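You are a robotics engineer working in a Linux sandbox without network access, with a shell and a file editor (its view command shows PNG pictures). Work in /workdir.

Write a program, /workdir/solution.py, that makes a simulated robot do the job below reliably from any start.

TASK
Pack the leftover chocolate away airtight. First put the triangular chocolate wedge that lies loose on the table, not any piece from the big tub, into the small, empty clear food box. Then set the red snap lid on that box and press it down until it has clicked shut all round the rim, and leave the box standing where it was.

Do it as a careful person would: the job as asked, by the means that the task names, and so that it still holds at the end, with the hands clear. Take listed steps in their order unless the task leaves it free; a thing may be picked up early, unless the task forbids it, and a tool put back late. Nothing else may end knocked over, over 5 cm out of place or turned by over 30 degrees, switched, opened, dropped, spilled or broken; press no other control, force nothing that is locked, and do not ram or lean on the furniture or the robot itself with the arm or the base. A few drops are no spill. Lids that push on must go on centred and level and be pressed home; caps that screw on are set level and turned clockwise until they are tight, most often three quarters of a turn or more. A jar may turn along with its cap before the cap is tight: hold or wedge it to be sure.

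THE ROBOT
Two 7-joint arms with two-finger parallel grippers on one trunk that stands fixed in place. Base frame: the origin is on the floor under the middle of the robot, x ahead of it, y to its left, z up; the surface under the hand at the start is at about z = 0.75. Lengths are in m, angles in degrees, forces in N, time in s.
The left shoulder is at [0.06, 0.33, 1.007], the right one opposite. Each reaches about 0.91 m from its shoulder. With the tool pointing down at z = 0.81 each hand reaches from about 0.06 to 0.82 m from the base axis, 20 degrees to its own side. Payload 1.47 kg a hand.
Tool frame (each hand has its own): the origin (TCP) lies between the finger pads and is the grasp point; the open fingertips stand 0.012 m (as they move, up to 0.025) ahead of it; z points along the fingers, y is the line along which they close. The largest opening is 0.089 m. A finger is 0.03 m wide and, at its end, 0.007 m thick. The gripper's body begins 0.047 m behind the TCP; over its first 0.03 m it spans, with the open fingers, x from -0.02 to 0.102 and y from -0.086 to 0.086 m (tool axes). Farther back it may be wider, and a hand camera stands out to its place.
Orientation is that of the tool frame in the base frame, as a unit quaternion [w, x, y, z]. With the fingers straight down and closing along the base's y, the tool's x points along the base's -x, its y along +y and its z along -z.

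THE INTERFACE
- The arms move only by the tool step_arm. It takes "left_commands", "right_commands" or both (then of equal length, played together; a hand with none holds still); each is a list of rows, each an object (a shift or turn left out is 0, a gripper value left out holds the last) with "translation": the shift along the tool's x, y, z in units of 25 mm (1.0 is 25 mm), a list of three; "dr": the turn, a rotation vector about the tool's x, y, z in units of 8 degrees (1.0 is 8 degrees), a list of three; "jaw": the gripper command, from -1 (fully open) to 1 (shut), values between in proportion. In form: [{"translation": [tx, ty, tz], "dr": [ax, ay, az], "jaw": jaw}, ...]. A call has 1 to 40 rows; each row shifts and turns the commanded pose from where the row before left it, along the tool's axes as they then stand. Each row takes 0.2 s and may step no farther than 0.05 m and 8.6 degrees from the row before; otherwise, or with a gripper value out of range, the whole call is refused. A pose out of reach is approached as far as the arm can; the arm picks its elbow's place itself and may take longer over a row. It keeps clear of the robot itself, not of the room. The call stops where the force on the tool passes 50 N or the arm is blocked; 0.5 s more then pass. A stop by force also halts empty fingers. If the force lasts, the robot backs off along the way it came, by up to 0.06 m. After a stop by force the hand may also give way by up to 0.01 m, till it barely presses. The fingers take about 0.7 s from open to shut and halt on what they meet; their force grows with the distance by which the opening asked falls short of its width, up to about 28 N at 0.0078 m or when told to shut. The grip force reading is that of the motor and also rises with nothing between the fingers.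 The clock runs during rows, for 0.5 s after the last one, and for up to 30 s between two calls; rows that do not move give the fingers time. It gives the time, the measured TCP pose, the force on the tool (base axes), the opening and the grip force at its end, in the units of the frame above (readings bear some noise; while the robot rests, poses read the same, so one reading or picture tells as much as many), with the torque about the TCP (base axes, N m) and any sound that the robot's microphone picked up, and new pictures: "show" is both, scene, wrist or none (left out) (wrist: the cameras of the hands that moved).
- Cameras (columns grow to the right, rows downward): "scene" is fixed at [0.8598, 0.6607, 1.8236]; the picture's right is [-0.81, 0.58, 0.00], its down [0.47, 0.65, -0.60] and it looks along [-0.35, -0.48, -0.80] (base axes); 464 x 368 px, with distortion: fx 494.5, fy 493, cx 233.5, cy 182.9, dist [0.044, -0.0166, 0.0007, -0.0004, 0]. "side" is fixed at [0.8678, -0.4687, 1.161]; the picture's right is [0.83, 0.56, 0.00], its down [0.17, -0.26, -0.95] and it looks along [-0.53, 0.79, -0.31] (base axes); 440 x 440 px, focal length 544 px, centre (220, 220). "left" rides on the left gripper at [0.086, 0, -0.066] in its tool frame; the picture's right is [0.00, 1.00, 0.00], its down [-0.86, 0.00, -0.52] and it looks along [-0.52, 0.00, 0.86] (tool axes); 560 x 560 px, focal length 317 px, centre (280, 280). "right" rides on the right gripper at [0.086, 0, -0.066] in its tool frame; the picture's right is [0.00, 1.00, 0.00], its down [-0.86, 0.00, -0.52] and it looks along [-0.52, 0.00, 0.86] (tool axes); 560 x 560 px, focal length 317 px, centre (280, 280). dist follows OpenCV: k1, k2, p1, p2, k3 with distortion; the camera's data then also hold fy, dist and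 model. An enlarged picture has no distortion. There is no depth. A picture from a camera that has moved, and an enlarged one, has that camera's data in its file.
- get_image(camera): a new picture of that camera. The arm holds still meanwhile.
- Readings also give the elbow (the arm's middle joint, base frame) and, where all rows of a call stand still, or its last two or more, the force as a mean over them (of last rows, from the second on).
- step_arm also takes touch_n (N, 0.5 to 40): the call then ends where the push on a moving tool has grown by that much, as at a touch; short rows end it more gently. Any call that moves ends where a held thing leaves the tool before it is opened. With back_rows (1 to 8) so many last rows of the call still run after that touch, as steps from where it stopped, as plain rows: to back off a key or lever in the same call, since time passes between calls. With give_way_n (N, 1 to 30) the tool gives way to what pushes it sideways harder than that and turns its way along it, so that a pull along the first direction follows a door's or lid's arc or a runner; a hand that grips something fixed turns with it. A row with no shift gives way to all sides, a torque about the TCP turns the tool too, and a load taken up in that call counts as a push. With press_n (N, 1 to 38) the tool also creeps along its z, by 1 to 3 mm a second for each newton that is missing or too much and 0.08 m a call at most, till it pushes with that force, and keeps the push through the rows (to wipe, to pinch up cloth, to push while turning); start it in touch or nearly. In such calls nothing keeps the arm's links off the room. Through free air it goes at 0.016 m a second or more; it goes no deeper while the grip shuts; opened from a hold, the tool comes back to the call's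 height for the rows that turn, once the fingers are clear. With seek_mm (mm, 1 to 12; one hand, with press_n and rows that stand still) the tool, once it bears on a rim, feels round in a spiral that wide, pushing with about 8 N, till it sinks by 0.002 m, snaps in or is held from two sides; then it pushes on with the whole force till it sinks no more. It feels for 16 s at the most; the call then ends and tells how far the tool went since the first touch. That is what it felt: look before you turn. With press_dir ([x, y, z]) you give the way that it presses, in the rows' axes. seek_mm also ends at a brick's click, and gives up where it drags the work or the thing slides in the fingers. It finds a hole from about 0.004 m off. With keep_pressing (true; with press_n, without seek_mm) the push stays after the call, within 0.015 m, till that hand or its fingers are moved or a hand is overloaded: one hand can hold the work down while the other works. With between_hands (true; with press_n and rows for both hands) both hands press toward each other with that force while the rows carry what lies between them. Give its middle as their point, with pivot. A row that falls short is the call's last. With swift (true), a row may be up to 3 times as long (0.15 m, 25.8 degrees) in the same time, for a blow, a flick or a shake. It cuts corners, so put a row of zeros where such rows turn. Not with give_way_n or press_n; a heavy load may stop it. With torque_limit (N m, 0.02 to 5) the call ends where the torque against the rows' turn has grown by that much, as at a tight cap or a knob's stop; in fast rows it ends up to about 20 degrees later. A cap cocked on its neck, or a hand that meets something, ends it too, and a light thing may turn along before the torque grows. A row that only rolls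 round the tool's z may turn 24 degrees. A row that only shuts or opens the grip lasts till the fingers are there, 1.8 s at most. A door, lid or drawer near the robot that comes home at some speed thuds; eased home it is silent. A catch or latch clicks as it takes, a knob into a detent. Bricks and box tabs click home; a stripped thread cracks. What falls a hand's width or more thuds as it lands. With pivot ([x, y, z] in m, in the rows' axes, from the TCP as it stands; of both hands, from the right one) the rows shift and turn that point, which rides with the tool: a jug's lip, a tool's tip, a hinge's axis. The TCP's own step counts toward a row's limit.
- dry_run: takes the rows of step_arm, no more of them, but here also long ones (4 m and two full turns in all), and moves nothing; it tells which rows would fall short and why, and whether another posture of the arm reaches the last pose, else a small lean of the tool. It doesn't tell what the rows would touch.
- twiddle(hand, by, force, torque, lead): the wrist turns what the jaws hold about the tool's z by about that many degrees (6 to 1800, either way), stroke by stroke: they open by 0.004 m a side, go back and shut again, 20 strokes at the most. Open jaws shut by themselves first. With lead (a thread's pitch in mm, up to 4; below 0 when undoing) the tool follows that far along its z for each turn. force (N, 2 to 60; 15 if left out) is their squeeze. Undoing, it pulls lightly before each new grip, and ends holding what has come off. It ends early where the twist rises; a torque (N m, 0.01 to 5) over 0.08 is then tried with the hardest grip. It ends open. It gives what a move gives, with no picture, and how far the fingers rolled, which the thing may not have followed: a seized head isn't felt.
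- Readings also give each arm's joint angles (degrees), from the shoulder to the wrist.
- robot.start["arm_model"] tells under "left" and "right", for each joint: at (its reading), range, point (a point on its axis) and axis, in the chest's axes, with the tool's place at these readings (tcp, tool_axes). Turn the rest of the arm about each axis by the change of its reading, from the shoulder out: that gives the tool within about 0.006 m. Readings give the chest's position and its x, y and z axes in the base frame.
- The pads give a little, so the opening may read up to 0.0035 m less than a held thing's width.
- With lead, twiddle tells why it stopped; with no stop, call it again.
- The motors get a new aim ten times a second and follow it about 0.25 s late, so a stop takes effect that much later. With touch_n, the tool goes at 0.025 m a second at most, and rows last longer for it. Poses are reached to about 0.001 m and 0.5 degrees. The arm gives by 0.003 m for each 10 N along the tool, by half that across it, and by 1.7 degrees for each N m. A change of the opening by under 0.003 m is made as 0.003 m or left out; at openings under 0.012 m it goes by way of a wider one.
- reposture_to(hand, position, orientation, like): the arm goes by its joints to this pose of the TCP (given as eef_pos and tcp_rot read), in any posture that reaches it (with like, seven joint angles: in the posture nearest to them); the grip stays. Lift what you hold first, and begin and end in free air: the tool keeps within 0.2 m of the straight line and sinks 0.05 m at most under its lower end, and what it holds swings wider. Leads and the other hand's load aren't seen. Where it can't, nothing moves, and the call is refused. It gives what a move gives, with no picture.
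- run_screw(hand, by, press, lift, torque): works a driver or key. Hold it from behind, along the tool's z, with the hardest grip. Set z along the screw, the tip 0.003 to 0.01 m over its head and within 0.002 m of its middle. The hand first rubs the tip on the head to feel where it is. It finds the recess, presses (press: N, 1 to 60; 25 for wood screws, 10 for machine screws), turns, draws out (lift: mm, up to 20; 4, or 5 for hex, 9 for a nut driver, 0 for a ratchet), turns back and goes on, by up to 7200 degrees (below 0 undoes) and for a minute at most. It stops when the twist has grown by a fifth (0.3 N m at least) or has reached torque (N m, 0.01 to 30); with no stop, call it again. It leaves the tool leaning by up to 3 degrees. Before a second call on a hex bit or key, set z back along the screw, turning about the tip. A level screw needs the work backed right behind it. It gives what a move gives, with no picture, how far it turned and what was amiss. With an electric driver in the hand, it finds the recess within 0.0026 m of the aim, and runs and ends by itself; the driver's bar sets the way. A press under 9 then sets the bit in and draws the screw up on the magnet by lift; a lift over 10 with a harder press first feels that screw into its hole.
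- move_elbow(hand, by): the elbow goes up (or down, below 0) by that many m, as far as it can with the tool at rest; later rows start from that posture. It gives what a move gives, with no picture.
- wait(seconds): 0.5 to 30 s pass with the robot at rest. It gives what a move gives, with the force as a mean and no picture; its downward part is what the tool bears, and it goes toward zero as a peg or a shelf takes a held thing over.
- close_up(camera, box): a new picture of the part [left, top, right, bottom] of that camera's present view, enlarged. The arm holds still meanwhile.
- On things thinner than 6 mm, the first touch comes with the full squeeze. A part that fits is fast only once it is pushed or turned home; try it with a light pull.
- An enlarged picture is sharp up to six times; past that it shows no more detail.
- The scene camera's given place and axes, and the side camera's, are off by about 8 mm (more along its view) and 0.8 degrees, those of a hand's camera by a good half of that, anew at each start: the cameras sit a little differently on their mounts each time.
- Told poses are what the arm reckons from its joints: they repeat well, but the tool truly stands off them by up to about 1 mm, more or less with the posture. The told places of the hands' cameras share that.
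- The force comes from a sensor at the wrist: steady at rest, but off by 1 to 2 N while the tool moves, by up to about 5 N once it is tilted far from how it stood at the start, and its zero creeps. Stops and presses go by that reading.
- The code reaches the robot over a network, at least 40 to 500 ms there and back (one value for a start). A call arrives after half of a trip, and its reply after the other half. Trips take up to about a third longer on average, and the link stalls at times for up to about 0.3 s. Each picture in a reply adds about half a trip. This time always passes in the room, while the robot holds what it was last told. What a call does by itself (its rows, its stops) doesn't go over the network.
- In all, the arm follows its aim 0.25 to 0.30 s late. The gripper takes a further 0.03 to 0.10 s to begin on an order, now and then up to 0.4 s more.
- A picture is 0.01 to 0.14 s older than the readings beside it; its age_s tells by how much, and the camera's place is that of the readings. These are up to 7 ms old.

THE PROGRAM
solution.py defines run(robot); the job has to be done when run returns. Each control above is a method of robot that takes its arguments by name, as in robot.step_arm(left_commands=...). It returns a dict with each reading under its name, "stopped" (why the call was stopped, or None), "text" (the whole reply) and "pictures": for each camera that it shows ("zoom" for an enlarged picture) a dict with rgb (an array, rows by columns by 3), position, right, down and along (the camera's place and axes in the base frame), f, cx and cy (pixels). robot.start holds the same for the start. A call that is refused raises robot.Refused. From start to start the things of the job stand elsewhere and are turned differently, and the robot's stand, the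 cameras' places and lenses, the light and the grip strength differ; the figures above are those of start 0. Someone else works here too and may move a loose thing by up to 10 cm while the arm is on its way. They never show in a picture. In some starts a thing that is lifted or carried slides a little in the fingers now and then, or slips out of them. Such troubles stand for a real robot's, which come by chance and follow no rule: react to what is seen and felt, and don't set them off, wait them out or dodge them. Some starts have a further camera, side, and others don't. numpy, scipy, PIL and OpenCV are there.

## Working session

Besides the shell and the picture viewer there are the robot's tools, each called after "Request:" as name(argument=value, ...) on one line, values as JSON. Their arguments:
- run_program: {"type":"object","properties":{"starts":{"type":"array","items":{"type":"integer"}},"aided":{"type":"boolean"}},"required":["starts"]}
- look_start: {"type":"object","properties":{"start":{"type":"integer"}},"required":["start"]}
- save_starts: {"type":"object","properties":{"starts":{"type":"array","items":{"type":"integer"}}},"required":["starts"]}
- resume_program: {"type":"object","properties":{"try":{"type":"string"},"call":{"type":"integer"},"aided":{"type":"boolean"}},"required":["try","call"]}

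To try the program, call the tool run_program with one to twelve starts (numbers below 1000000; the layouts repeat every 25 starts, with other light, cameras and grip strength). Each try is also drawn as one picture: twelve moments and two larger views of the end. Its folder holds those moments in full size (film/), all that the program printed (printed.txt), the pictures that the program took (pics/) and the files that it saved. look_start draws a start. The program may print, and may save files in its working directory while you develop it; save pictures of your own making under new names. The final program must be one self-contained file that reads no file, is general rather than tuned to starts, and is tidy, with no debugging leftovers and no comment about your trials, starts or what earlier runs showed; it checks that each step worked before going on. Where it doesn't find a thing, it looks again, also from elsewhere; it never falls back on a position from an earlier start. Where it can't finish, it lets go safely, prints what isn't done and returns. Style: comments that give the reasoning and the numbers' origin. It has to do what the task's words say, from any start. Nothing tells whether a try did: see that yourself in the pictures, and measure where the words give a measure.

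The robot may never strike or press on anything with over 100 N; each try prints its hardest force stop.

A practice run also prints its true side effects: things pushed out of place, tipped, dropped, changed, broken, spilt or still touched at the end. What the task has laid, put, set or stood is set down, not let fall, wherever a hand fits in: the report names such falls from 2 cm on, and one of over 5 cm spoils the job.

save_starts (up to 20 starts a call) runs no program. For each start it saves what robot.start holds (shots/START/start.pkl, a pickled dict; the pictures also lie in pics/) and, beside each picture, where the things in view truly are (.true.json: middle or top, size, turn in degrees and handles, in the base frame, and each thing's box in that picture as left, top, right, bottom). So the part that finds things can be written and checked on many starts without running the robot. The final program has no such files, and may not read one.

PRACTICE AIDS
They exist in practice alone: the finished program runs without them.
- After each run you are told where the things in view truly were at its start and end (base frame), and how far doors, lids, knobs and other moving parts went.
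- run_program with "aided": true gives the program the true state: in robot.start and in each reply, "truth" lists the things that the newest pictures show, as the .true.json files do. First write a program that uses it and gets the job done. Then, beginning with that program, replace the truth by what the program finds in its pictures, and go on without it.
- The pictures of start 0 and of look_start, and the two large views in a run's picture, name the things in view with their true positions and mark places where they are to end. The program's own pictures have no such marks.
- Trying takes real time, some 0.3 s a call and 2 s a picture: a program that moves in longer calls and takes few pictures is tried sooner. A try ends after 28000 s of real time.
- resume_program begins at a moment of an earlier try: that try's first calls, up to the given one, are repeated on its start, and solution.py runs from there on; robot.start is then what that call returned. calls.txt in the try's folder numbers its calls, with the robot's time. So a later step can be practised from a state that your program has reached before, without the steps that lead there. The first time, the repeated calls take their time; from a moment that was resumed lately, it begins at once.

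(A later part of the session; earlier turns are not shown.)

View /workdir/view/m_scene_0.png

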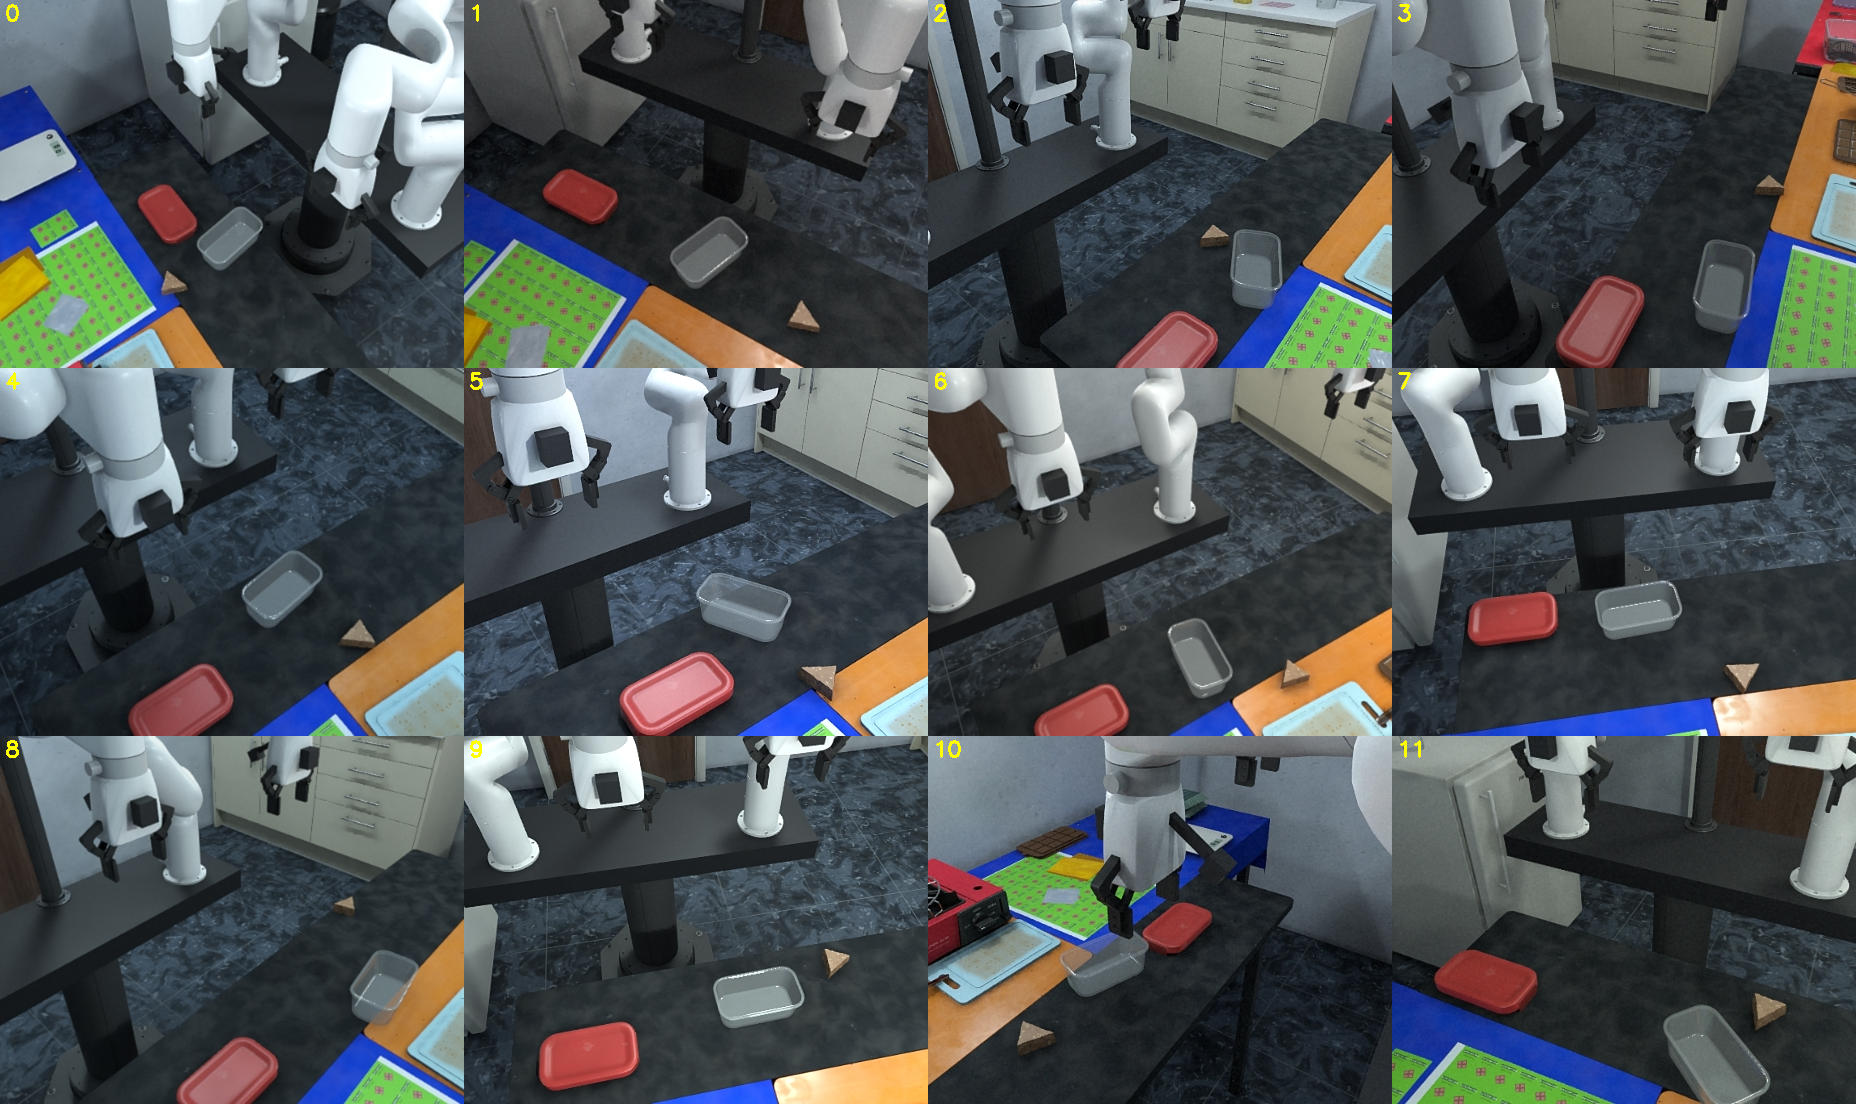

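View /workdir/view/m_scene_12.png

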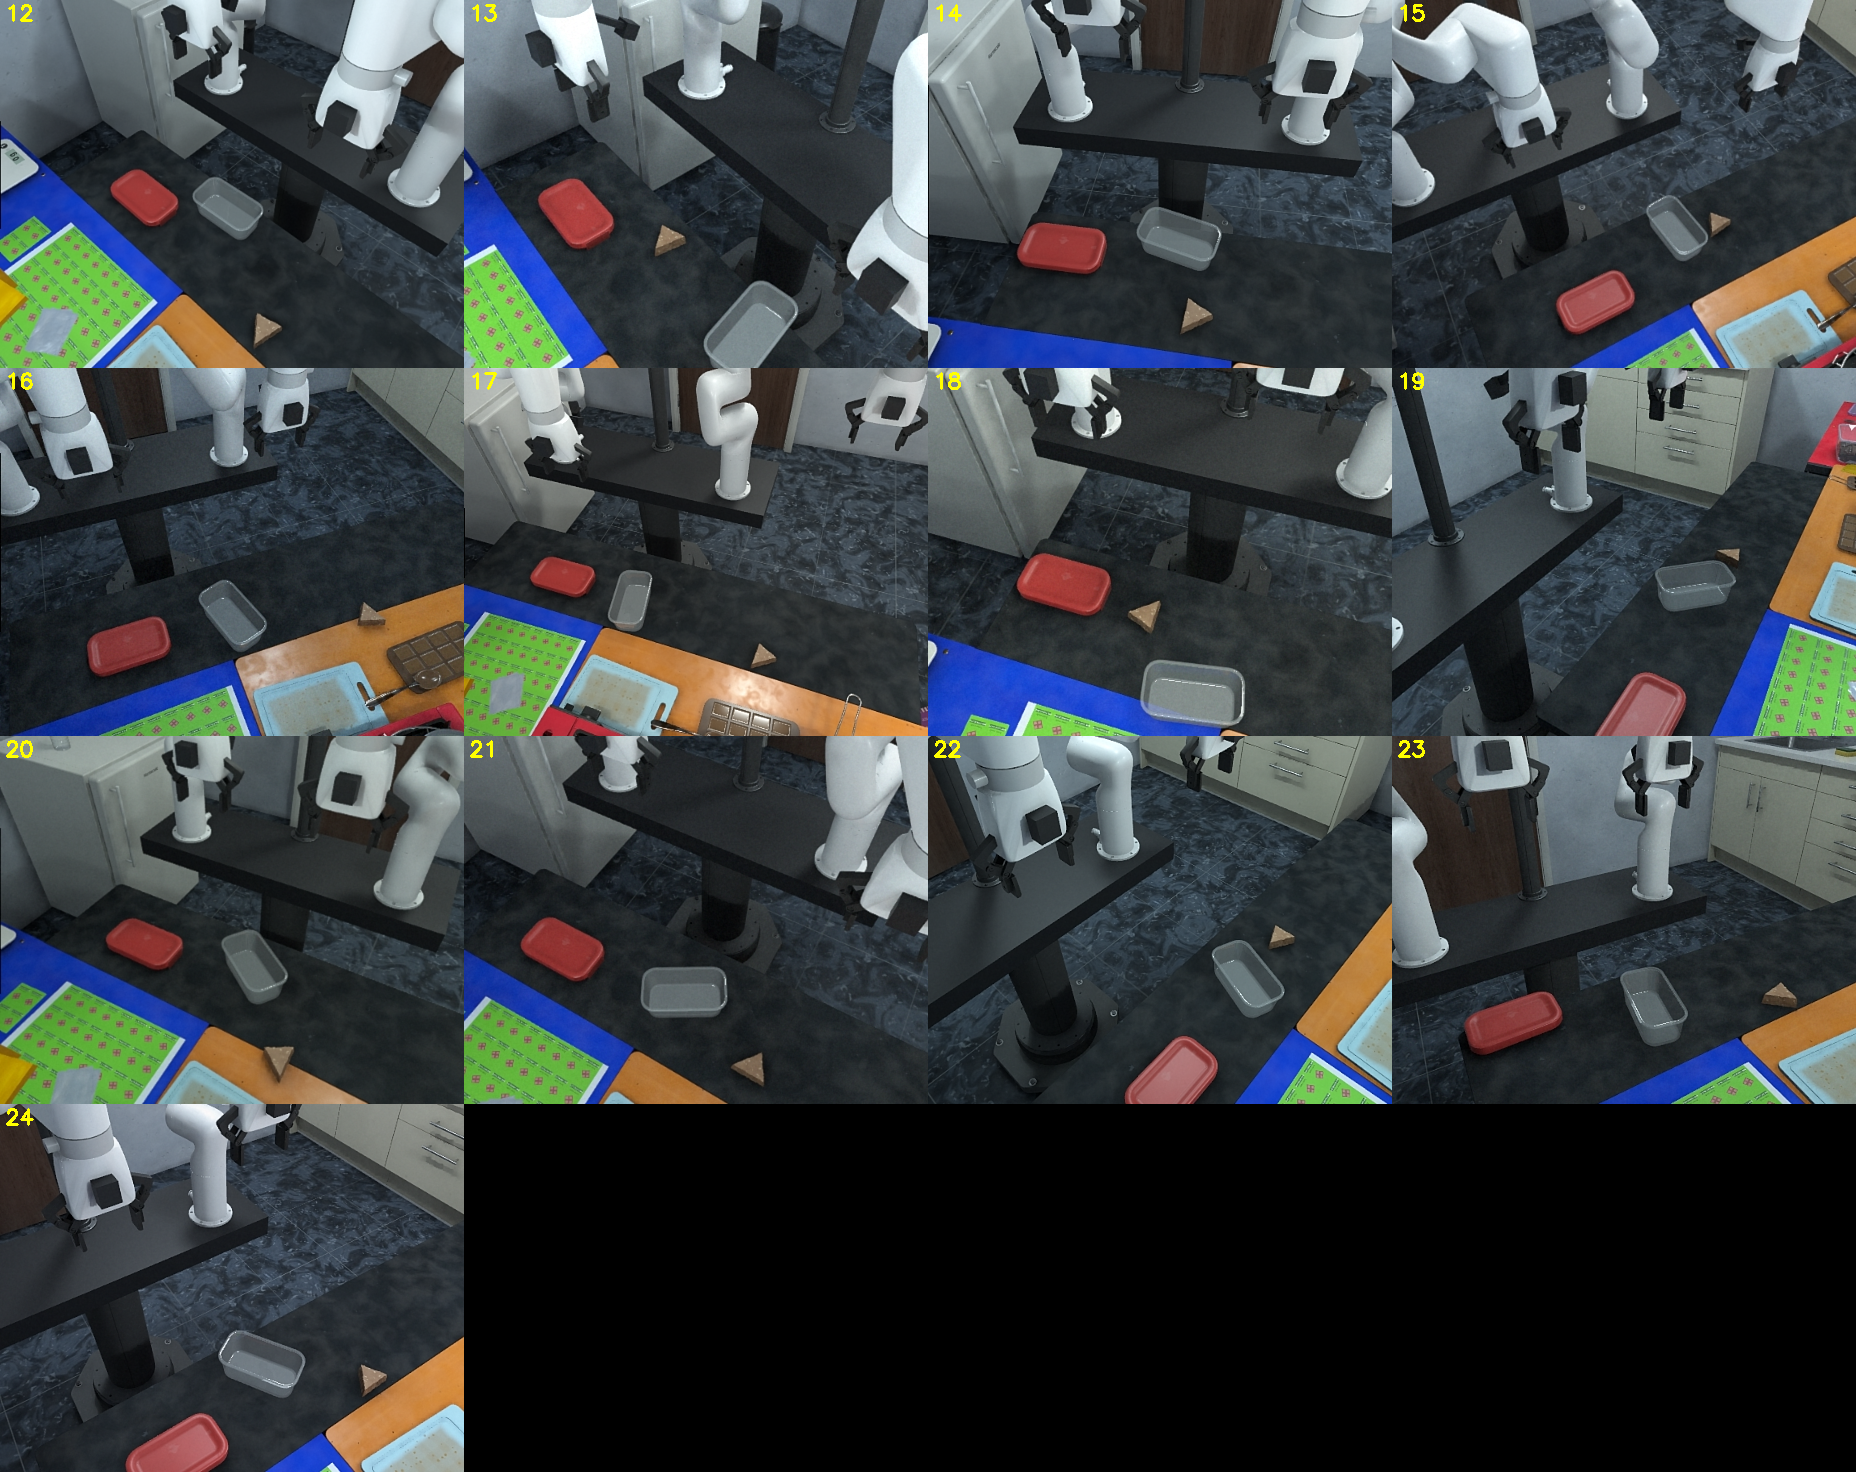

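```bash
cd /workdir; cat > dev/mont2.py <<'E'
import cv2,numpy as np,json
ims=[]
for s in range(25):
    T={t['name']:t for t in json.load(open(f'shots/{s}/pics/000_side.true.json'))['things']}
    if 'lid' not in T: continue
    b=T['lid']['box']; im=cv2.imread(f'shots/{s}/pics/000_side.png')
    cx,cy=(b[0]+b[2])//2,(b[1]+b[3])//2
    im=cv2.copyMakeBorder(im,100,100,100,100,0)
    c=im[cy+100-60:cy+100+60,cx+100-90:cx+100+90]
    c=cv2.resize(c,None,fx=2.2,fy=2.2,interpolation=cv2.INTER_CUBIC)
    c=(255*(c/255.)**0.6).astype(np.uint8)
    cv2.putText(c,str(s),(5,20),0,0.7,(0,255,255),2)
    ims.append(c)
cols=5;h,w=ims[0].shape[:2]
rows=(len(ims)+cols-1)//cols
M=np.zeros((rows*h,cols*w,3),np.uint8)
for k,i in enumerate(ims): M[k//cols*h:k//cols*h+h,k%cols*w:k%cols*w+w]=i
cv2.imwrite('view/m_lidside.png',M)
E
python3 dev/mont2.py
```

```text
(no output)
```

View /workdir/view/m_lidside.png

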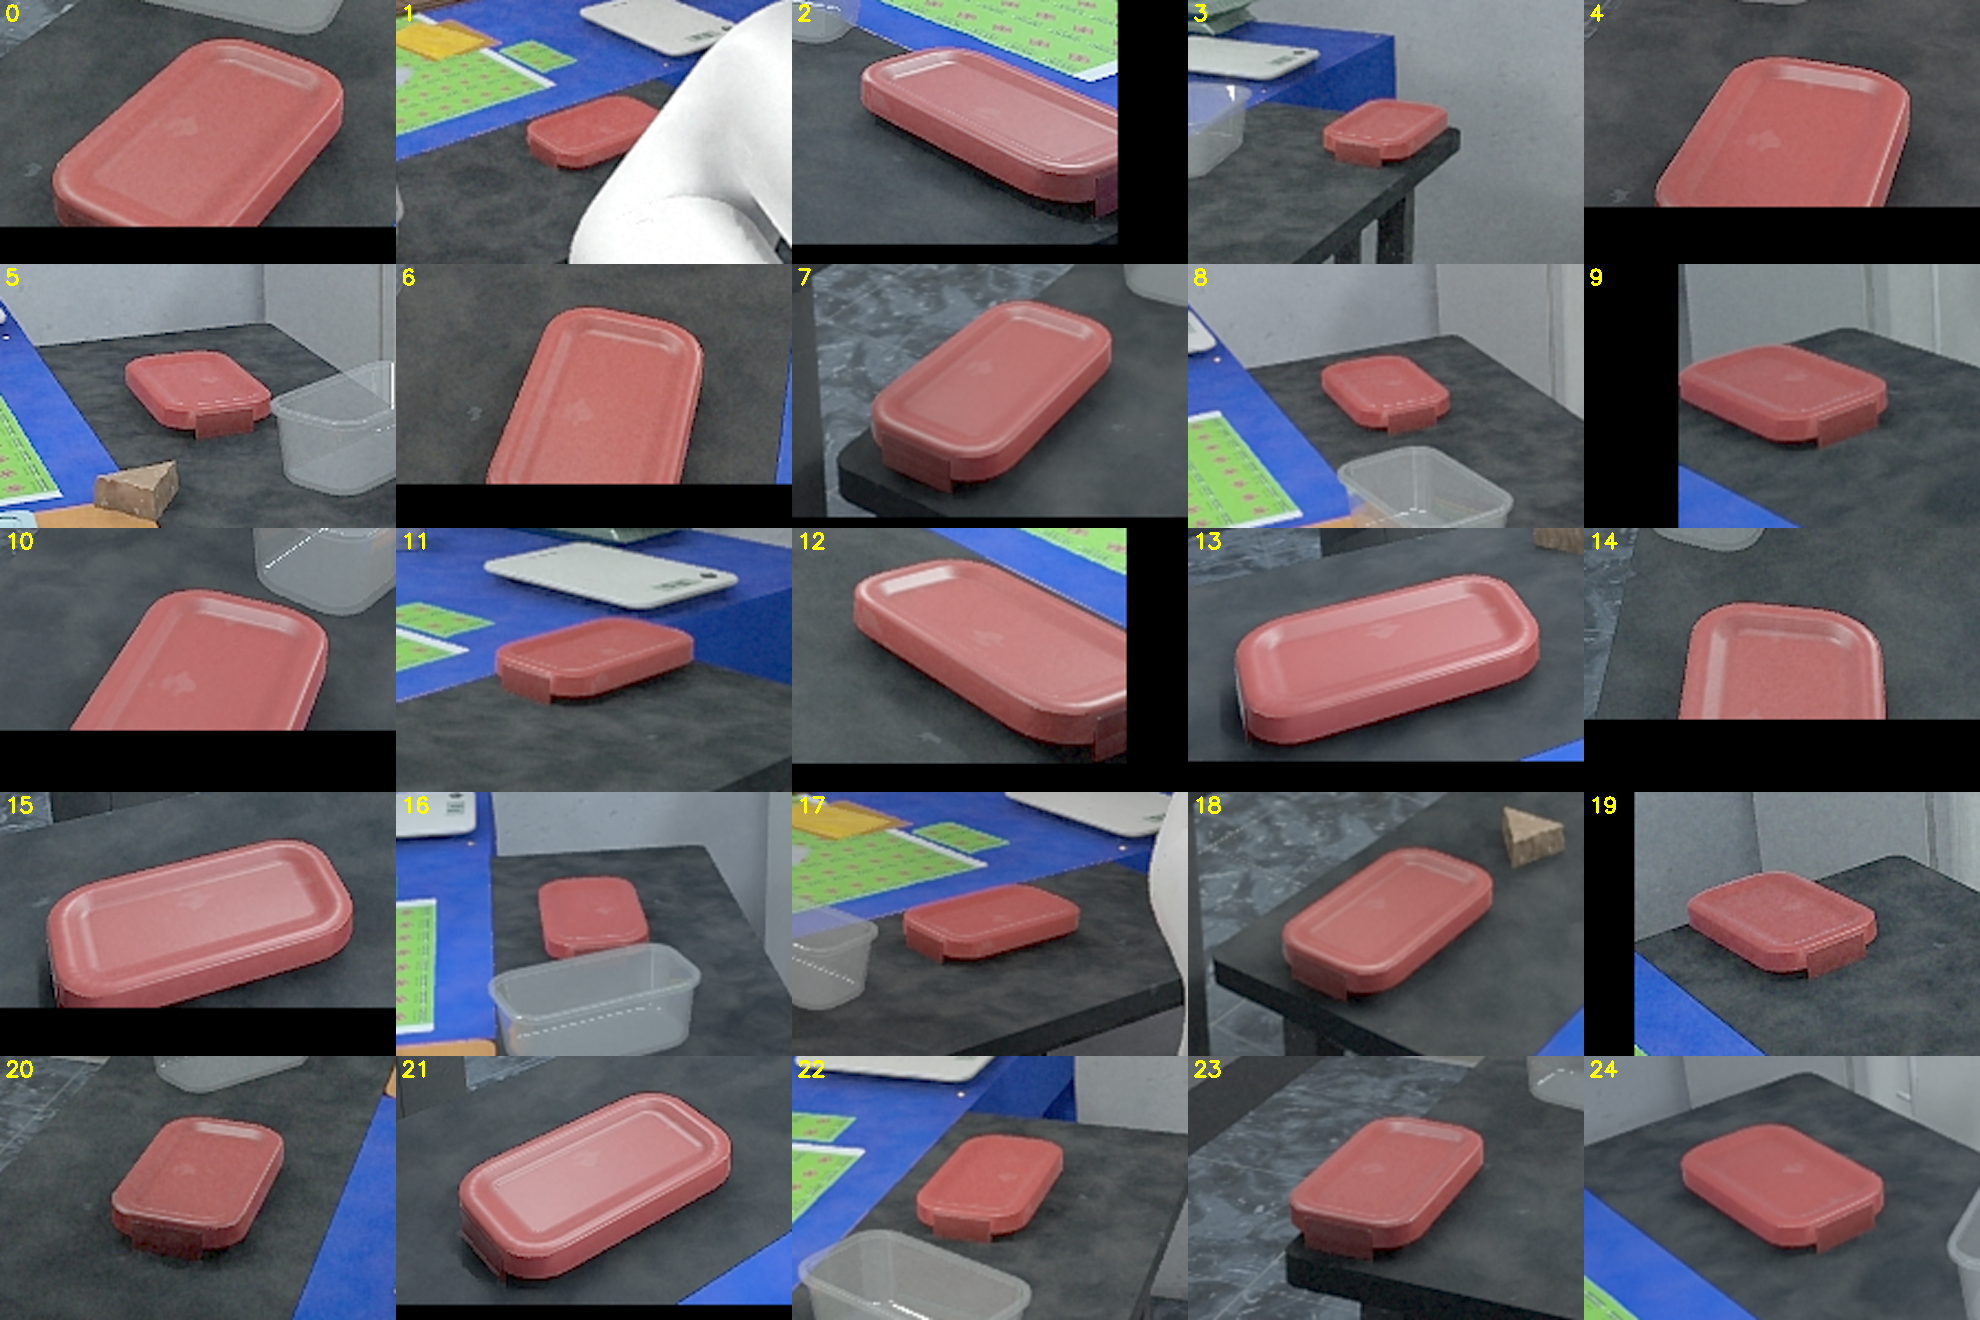

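```bash
cd /workdir; cat > dev/lib.py <<'E'
import numpy as np, cv2, pickle, json
from scipy.spatial.transform import Rotation as Rot

def quat2R(q): return Rot.from_quat([q[1],q[2],q[3],q[0]]).as_matrix()
def R2quat(R):
    x,y,z,w=Rot.from_matrix(R).as_quat(); return [float(w),float(x),float(y),float(z)]
def Rz(a): return Rot.from_euler('z',a,degrees=True).as_matrix()
def Rx(a): return Rot.from_euler('x',a,degrees=True).as_matrix()
def Ry(a): return Rot.from_euler('y',a,degrees=True).as_matrix()
DOWN=np.diag([-1.,1,-1])
def down(yaw): return Rz(yaw)@DOWN
class Bot:
    def __init__(s,robot):
        s.r=robot; s.last=robot.start; s.n=0; s.truth={}
        s.upd(robot.start)
    def upd(s,o):
        s.last={**s.last,**o}
        for t in (o.get('truth') or []) if isinstance(o.get('truth'),list) else (o.get('truth') or {}).get('things',[]): s.truth[t['name']]=t
        return o
    def pos(s,h): return np.array(s.last[h+'_eef_pos'])
    def R(s,h): return quat2R(s.last[h+'_tcp_rot'])
    def F(s,h): return np.array(s.last[h+'_wrist_force'])
    def w(s,h): return s.last[h+'_gripper_width']
    def rows(s,h,p,R,step=0.04,turn=8,jaw=None,n=None,p0=None,R0=None):
        p0=s.pos(h) if p0 is None else p0; R0=s.R(h) if R0 is None else R0
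        p=np.array(p,float); R=R0 if R is None else R
        rv=Rot.from_matrix(R0.T@R).as_rotvec()
        n=n or max(1,int(np.ceil(np.linalg.norm(p-p0)/step)),int(np.ceil(np.degrees(np.linalg.norm(rv))/turn)))
        out=[];Rk=R0
        for k in range(n):
            row={'translation':(Rk.T@(p-p0)/n/0.025).tolist(),'dr':(np.degrees(rv)/n/8).tolist()}
            if jaw is not None: row['jaw']=float(jaw)
            out.append(row); Rk=Rk@Rot.from_rotvec(rv/n).as_matrix()
        return out
    def step(s,h,rows,**k):
        return s.upd(s.r.step_arm(**{h+'_commands':rows},**k))
    def move(s,h,p,R=None,step=0.04,turn=8,jaw=None,hold=0,**k):
        rows=s.rows(h,p,R,step,turn,jaw)+[{}]*hold
        rows=[r if r else {'translation':[0,0,0]} for r in rows]
        while len(rows)>40:
            o=s.step(h,rows[:40],**k); rows=rows[40:]
            if o['stopped']: return o
        return s.step(h,rows,**k)
    def grip(s,h,w):
        j=float(np.clip(1-2*w/0.089,-1,1))
        return s.step(h,[{'jaw':j}])
    def img(s,cam,name=None):
        o=s.upd(s.r.get_image(camera=cam)); p=o['pictures'][cam] if 'pictures' in o else o[cam]
        if name: s.save(p,name)
        return p
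    def zoom(s,cam,box,name=None):
        o=s.upd(s.r.close_up(camera=cam,box=[int(b) for b in box])); p=o['pictures']['zoom']
        if name: s.save(p,name)
        return p
    def save(s,p,name):
        cv2.imwrite(name+'.png',p['rgb'][...,::-1])
        pickle.dump({**p,'truth':dict(s.truth),'last':{k:v for k,v in s.last.items() if k.startswith(('left_','right_'))}},open(name+'.pkl','wb'))
    def say(s,h,tag=''):
        l=s.last
        print(tag,'t',l['t'],h,np.round(s.pos(h),4),np.round(Rot.from_matrix(s.R(h)@DOWN).as_rotvec(degrees=True),1),'F',l[h+'_wrist_force'],'T',l[h+'_torque'],'w',s.w(h),l[h+'_gripper_force'],'stop',l['stopped'])
def proj(p,X):
    d=np.asarray(X,float)-p['position']
    z=d@p['along']
    return np.stack([p['cx']+p['f']*(d@p['right'])/z,p['cy']+p.get('fy',p['f'])*(d@p['down'])/z],-1)
E
cat > dev/e1.py <<'E'
def run(robot):
    print({k:(v if k not in('arm_model','pictures','text') else '..') for k,v in robot.start.items() if k not in ('scene','left','right','side')})
    b=Bot(robot)
    T=b.truth
    L=np.array(T['lid']['centre']);B=np.array(T['food box']['centre']);W=np.array(T['chocolate wedge']['centre'])
    o=b.move('right',[L[0]+0.0,L[1],0.87],down(0)); print(o['text']); print(o.keys())
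    b.img('right','lid_a')
    # camera straight down
    R=down(0)@Ry(31.2)
    print(R)
    c=np.array([L[0],L[1],0.96])
    o=b.move('right',c-R@np.array([0.086,0,-0.066]),R); b.say('right')
    b.img('right','lid_b')
    # low view from the near side
    R=down(0)@Ry(-25)
    o=b.move('right',[L[0]-0.07,L[1],0.85],R); b.say('right')
    b.img('right','lid_c')
    for cam in ('side','scene'):
        p=b.img(cam)
    b.move('right',[0.45,-0.2,1.0],down(0))
    p=b.img('side')
    uv=proj(p,L); print(uv)
    b.zoom('side',[uv[0]-75,min(uv[1]-75,290),uv[0]+75,min(uv[1]+75,440)],'lid_side')
    uv=proj(p,B); b.zoom('side',[uv[0]-65,uv[1]-65,uv[0]+65,uv[1]+65],'box_side')
    uv=proj(p,W); b.zoom('side',[uv[0]-37,uv[1]-37,uv[0]+37,uv[1]+37],'wedge_side')
    o=b.move('left',[B[0],B[1],0.92],down(0)); b.say('left')
    b.img('left','box_a')
    o=b.move('left',[W[0],W[1],0.86],down(0)); b.say('left')
    b.img('left','wedge_a')
E
cat > dev/mk.sh <<'E'
#!/bin/bash
cd /workdir; cat dev/lib.py "$@" > solution.py
E
chmod +x dev/mk.sh; dev/mk.sh dev/e1.py
```

```text
(no output)
```

Request:
run_program(starts=[18], aided=true)

```text
start 18: the program ran to its end; ended at 20 s after 17 calls; force stops 0; side effects: none; picture: runs/003_start18/film.png
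truly, at the start (base frame, m): chocolate wedge middle [0.556, -0.022, 0.761], turned 44.0 degrees; food box middle [0.677, 0.092, 0.78], turned 100.0 degrees; lid middle [0.537, -0.2, 0.768], turned -90.0 degrees
truly, at the end (base frame, m): chocolate wedge middle [0.556, -0.022, 0.761], turned 44.0 degrees; food box middle [0.677, 0.092, 0.78], turned 100.0 degrees; lid middle [0.537, -0.2, 0.768], turned -90.0 degrees; label strip middle [0.852, -0.212, 0.751], its own corners [[0.8, -0.181, 0.75], [0.804, -0.249, 0.75], [0.904, -0.243, 0.75], [0.9, -0.176, 0.75]], 100% lying open; foil wrapper middle [0.918, 0.023, 0.751], its own corners [[0.869, 0.031, 0.751], [0.897, -0.022, 0.751], [0.967, 0.015, 0.75], [0.939, 0.068, 0.751]], 100% lying open; foil wrapper middle [0.921, 0.017, 0.751], its own corners [[0.871, 0.013, 0.751], [0.911, -0.032, 0.751], [0.971, 0.02, 0.751], [0.932, 0.066, 0.751]], 100% lying open; foil wrapper middle [0.924, 0.015, 0.751], its own corners [[0.874, 0.017, 0.751], [0.908, -0.032, 0.751], [0.974, 0.012, 0.751], [0.94, 0.062, 0.751]], 100% lying open; label sheet middle [0.953, -0.016, 0.75], its own corners [[0.751, 0.128, 0.75], [0.757, -0.169, 0.751], [1.155, -0.161, 0.75], [1.149, 0.136, 0.75]], 100% lying open; chopping board middle [0.858, 0.275, 0.754], turned -93.0 degrees
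truly, parts that move: kitchen scale tare button slides from 0 (shut) to 2 (open) mm: -0 at the start, -0 to -0 on the way, -0 at the end; cartridge lever slides from 0 (shut) to 34 (open) mm: 34 at the start, 34 to 34 on the way, 34 at the end; gas knob turns from 0 (shut) to 170 (open) degrees: 0 at the start, 0 to 0 on the way, 0 at the end; cartridge cover turns from 0 (shut) to 100 (open) degrees: -0 at the start, -0 to -0 on the way, -0 at the end
47.6, 116.3, -20.5, 84.0, -139.3], 'right_elbow': [0.0839, -0.4409, 1.282], 'chest position': [-0.0001, 0.0001, 1.0068], 'chest axes': [[1.0, -0.0002, 0.0], [0.0002, 1.0, 0.0], [0.0, 0.0, 1.0]], 'truth': [{'name': 'chocolate wedge', 'centre': [0.556, -0.022, 0.761], 'size': [0.053, 0.068, 0.023], 'yaw': 44.0, 'tilt': 0, 'foot_top_z': [0.75, 0.773]}, {'name': 'food box', 'centre': [0.677, 0.092, 0.78], 'size': [0.162, 0.09, 0.061], 'yaw': 100.0, 'tilt': 0, 'foot_top_z': [0.75, 0.811]}, {'name': 'lid', 'centre': [0.537, -0.2, 0.768], 'size': [0.17, 0.098, 0.017], 'yaw': -90.0, 'tilt': 0, 'foot_top_z': [0.76, 0.777]}], 'pictures': '..', 'arm_model': '..'}
t: 2.0
left_eef_pos: [0.371, 0.1252, 1.1209]
left_tcp_rot: [0.0, 0.0, 1.0, 0.0]
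left_wrist_force: [0.1, -0.1, 0.0]
left_torque: [0.02, 0.02, -0.01]
left_gripper_width: 0.0888
left_gripper_force: 0.1
left_joint angles: [52.9, -20.4, -15.3, 111.2, -5.3, 88.6, -141.3]
left_elbow: [0.038, 0.382, 1.2989]
right_eef_pos: [0.5368, -0.2009, 0.8703]
right_tcp_rot: [-0.001, 0.001, 1.0, -0.002]
right_wrist_force: [0.0, -0.5, -0.3]
right_torque: [0.07, 0.0, -0.01]
right_gripper_width: 0.0888
right_gripper_force: 0.0
right_joint angles: [58.3, 16.1, -45.3, 119.2, 14.6, 50.5, -175.2]
right_elbow: [0.153, -0.2499, 1.2779]
right joints allow a turn about the tool's z of: [360.0, 0.0]
chest position: [-0.0001, -0.0, 1.0068]
chest axes: [[1.0, 0.0, 0.0], [0.0, 1.0, 0.0001], [0.0, -0.0001, 1.0]]
dict_keys(['stopped', 'text', 't', 'left_eef_pos', 'left_tcp_rot', 'left_wrist_force', 'left_torque', 'left_gripper_width', 'left_gripper_force', 'left_joint angles', 'left_elbow', 'right_eef_pos', 'right_tcp_rot', 'right_wrist_force', 'right_torque', 'right_gripper_width', 'right_gripper_force', 'right_joint angles', 'right_elbow', "right joints allow a turn about the tool's z of", 'chest position', 'chest axes', 'truth', 'pictures'])
[[-0.85536426  0.         -0.51802701]
 [ 0.          1.          0.        ]
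 [ 0.51802701  0.         -0.85536426]]
 t 4.1 right [ 0.5762 -0.1989  0.8589] [ 0.2 31.1  0.2] F [0.4, 0.9, -0.4] T [-0.09, 0.11, 0.08] w 0.0888 0.1 stop None
 t 7.3 right [ 0.4671 -0.1991  0.8493] [ -0.1 -25.   -0.2] F [0.2, -0.7, 0.9] T [0.11, 0.1, 0.04] w 0.0888 0.1 stop None
[196.69916561 358.2103255 ]
 t 16.1 left [0.6771 0.0922 0.921 ] [0. 0. 0.] F [0.2, -0.2, 0.1] T [0.02, 0.03, 0.0] w 0.0888 0.1 stop None
 t 19.3 left [ 0.5565 -0.0219  0.8587] [0.  0.1 0. ] F [0.1, -0.1, -0.2] T [0.01, 0.02, 0.0] w 0.0888 0.1 stop None
```

```bash
cd /workdir; ls runs/003_start18 runs/003_start18/pics; cat runs/003_start18/calls.txt; cd runs/003_start18; python3 -c "
import cv2,numpy as np
ims=[cv2.resize(cv2.imread(n+'.png'),(640,640)) for n in ['lid_a','lid_b','lid_c','lid_side','box_a','wedge_a']]
cv2.imwrite('/workdir/view/a.png',np.vstack([np.hstack(ims[:3]),np.hstack(ims[3:])]))
print(cv2.imread('lid_side.png').shape)
"
```

```text
runs/003_start18:
box_a.pkl
box_a.png
box_side.pkl
box_side.png
calls.txt
film
film.png
lid_a.pkl
lid_a.png
lid_b.pkl
lid_b.png
lid_c.pkl
lid_c.png
lid_side.pkl
lid_side.png
pics
printed.txt
solution.py
wedge_a.pkl
wedge_a.png
wedge_side.pkl
wedge_side.png

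runs/003_start18/pics:
000_left.json
000_left.png
000_right.json
000_right.png
000_scene.json
000_scene.png
000_side.json
000_side.png
002_right.json
002_right.png
004_right.json
004_right.png
007_right.json
007_right.png
008_side.json
008_side.png
009_scene.json
009_scene.png
011_side.json
011_side.png
012_zoom.json
012_zoom.png
013_zoom.json
013_zoom.png
014_zoom.json
014_zoom.png
017_left.json
017_left.png
019_left.json
019_left.png
1 2.0 s step_arm
2 2.3 s get_image
3 4.1 s step_arm
4 4.5 s get_image
5 7.3 s step_arm
6 7.6 s get_image
7 8.1 s get_image
8 8.6 s get_image
9 10.5 s step_arm
10 10.8 s get_image
11 11.3 s close_up
12 11.8 s close_up
13 12.3 s close_up
14 16.1 s step_arm
15 16.4 s get_image
16 19.3 s step_arm
17 19.6 s get_image
(440, 440, 3)
```

View /workdir/view/a.png

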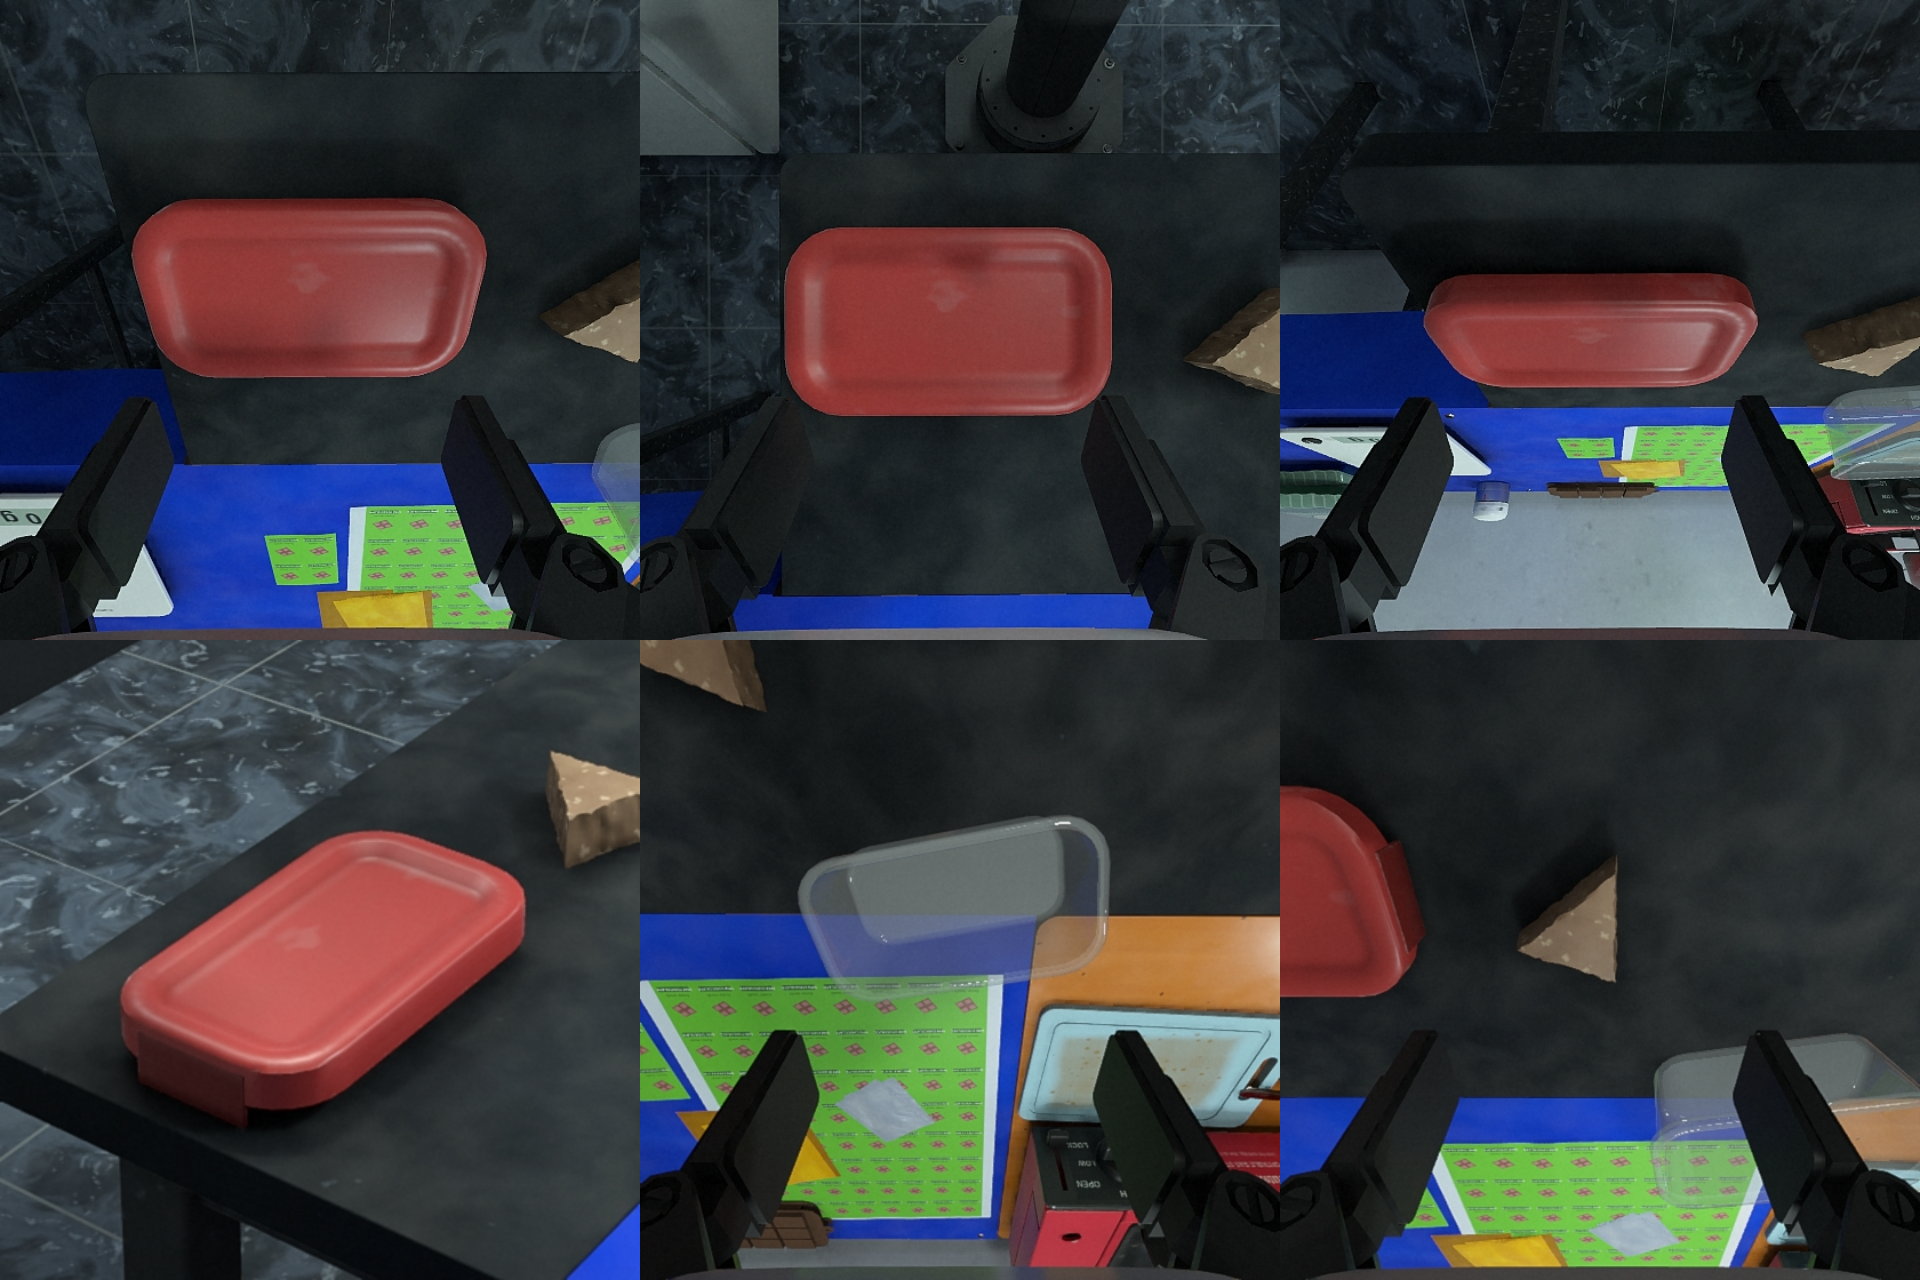

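```bash
cd /workdir; cat > dev/e2.py <<'E'
def run(robot):
    b=Bot(robot); T=b.truth; h='right'
    L=np.array(T['lid']['centre'])
    def touch(x,y,z0,z1,tag):
        b.move(h,[x,y,z0],R)
        o=b.move(h,[x,y,z1],R,step=0.0015,touch_n=2)
        b.say(h,tag)
        z=b.pos(h)[2]
        b.move(h,[x,y,z0],R)
        return z,o
    R=down(90)
    b.move(h,[L[0]-0.12,L[1],0.85],R); b.say(h)
    for w in (0.089,0.07,0.05,0.03,0.015,0.0):
        b.grip(h,w)
        z,o=touch(L[0]-0.11,L[1]-0.0,0.785,0.755,'table w=%g'%w)
    print(o['text'])
    b.move(h,[L[0]-0.11,L[1],0.82],R)
    for dx in (0,0.01,0.018,0.022,0.025,0.028,0.031,0.034,0.037,0.041,0.046,0.05,0.053):
        z,o=touch(L[0]-dx,L[1],0.81,0.78,'lid dx=%g'%dx)
    b.img('side'); print(b.truth['lid'])
E
dev/mk.sh dev/e2.py
```

```text
(no output)
```

Request:
run_program(starts=[1], aided=true)

```text
start 1: the program ran to its end; ended at 108 s after 68 calls; force stops 0; side effects: none; picture: runs/004_start1/film.png
truly, at the start (base frame, m): chocolate wedge middle [0.627, 0.454, 0.761], turned -30.0 degrees; food box middle [0.594, 0.235, 0.78], turned 159.0 degrees; lid middle [0.6, -0.104, 0.768], turned -90.0 degrees
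truly, at the end (base frame, m): chocolate wedge middle [0.627, 0.454, 0.761], turned -30.0 degrees; food box middle [0.594, 0.235, 0.78], turned 159.0 degrees; lid middle [0.6, -0.104, 0.768], turned -90.0 degrees; label strip middle [0.852, -0.212, 0.751], its own corners [[0.8, -0.181, 0.75], [0.804, -0.249, 0.75], [0.904, -0.243, 0.75], [0.9, -0.176, 0.75]], 100% lying open; kitchen scale middle [0.825, -0.44, 0.759], turned -90.0 degrees
truly, parts that move: kitchen scale tare button slides from 0 (shut) to 2 (open) mm: -0 at the start, -0 to -0 on the way, -0 at the end
 pose now lies on the row's line, as far along as the tool got
lid dx=0.028 t 79.3 right [ 0.4757 -0.1464  0.7758] [ 1.2  5.4 68.3] F [0.0, -0.5, 0.6] T [0.01, -0.03, -0.01] w 0.0 22.5 stop stopped in row 1 (right hand): the force on the tool changed by as much as was asked; the commanded pose now lies on the row's line, as far along as the tool got
lid dx=0.031 t 82.8 right [ 0.4762 -0.1466  0.7758] [ 1.3  5.4 67.7] F [-0.4, 0.1, 0.2] T [-0.02, -0.06, 0.0] w 0.0 22.5 stop stopped in row 2 (right hand): the force on the tool changed by as much as was asked; the commanded pose now lies on the row's line, as far along as the tool got
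lid dx=0.034 t 86.7 right [ 0.478  -0.1472  0.7757] [ 1.3  5.4 67.7] F [0.2, 0.2, 0.0] T [-0.05, 0.01, 0.0] w 0.0 22.4 stop stopped in row 3 (right hand): the force on the tool changed by as much as was asked; the commanded pose now lies on the row's line, as far along as the tool got
lid dx=0.037 t 90.4 right [ 0.4797 -0.148   0.7759] [ 1.3  5.3 67.2] F [0.0, -0.1, 0.7] T [-0.02, -0.02, 0.0] w 0.0 22.0 stop stopped in row 2 (right hand): the force on the tool changed by as much as was asked; the commanded pose now lies on the row's line, as far along as the tool got
lid dx=0.041 t 94.1 right [ 0.4806 -0.1472  0.7757] [ 1.3  5.3 67.2] F [-0.2, -0.1, 0.3] T [0.0, -0.04, 0.0] w 0.0 22.7 stop stopped in row 2 (right hand): the force on the tool changed by as much as was asked; the commanded pose now lies on the row's line, as far along as the tool got
lid dx=0.046 t 97.9 right [ 0.4813 -0.1473  0.7758] [ 1.3  5.3 67.3] F [-0.3, 0.5, 0.7] T [-0.04, -0.02, 0.01] w 0.0 22.4 stop stopped in row 3 (right hand): the force on the tool changed by as much as was asked; the commanded pose now lies on the row's line, as far along as the tool got
lid dx=0.05 t 101.8 right [ 0.4845 -0.148   0.7758] [ 1.1  5.2 67. ] F [-0.3, 0.3, 0.3] T [-0.02, -0.04, 0.0] w 0.0 22.2 stop stopped in row 4 (right hand): the force on the tool changed by as much as was asked; the commanded pose now lies on the row's line, as far along as the tool got
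lid dx=0.053 t 105.7 right [ 0.4859 -0.1473  0.7759] [ 1.   5.2 66.6] F [-0.1, 0.4, -0.2] T [-0.07, -0.01, 0.0] w 0.0 22.4 stop stopped in row 3 (right hand): the force on the tool changed by as much as was asked; the commanded pose now lies on the row's line, as far along as the tool got
{'name': 'lid', 'centre': [0.6, -0.104, 0.768], 'size': [0.17, 0.098, 0.017], 'yaw': -90.0, 'tilt': 0, 'foot_top_z': [0.76, 0.777]}
```

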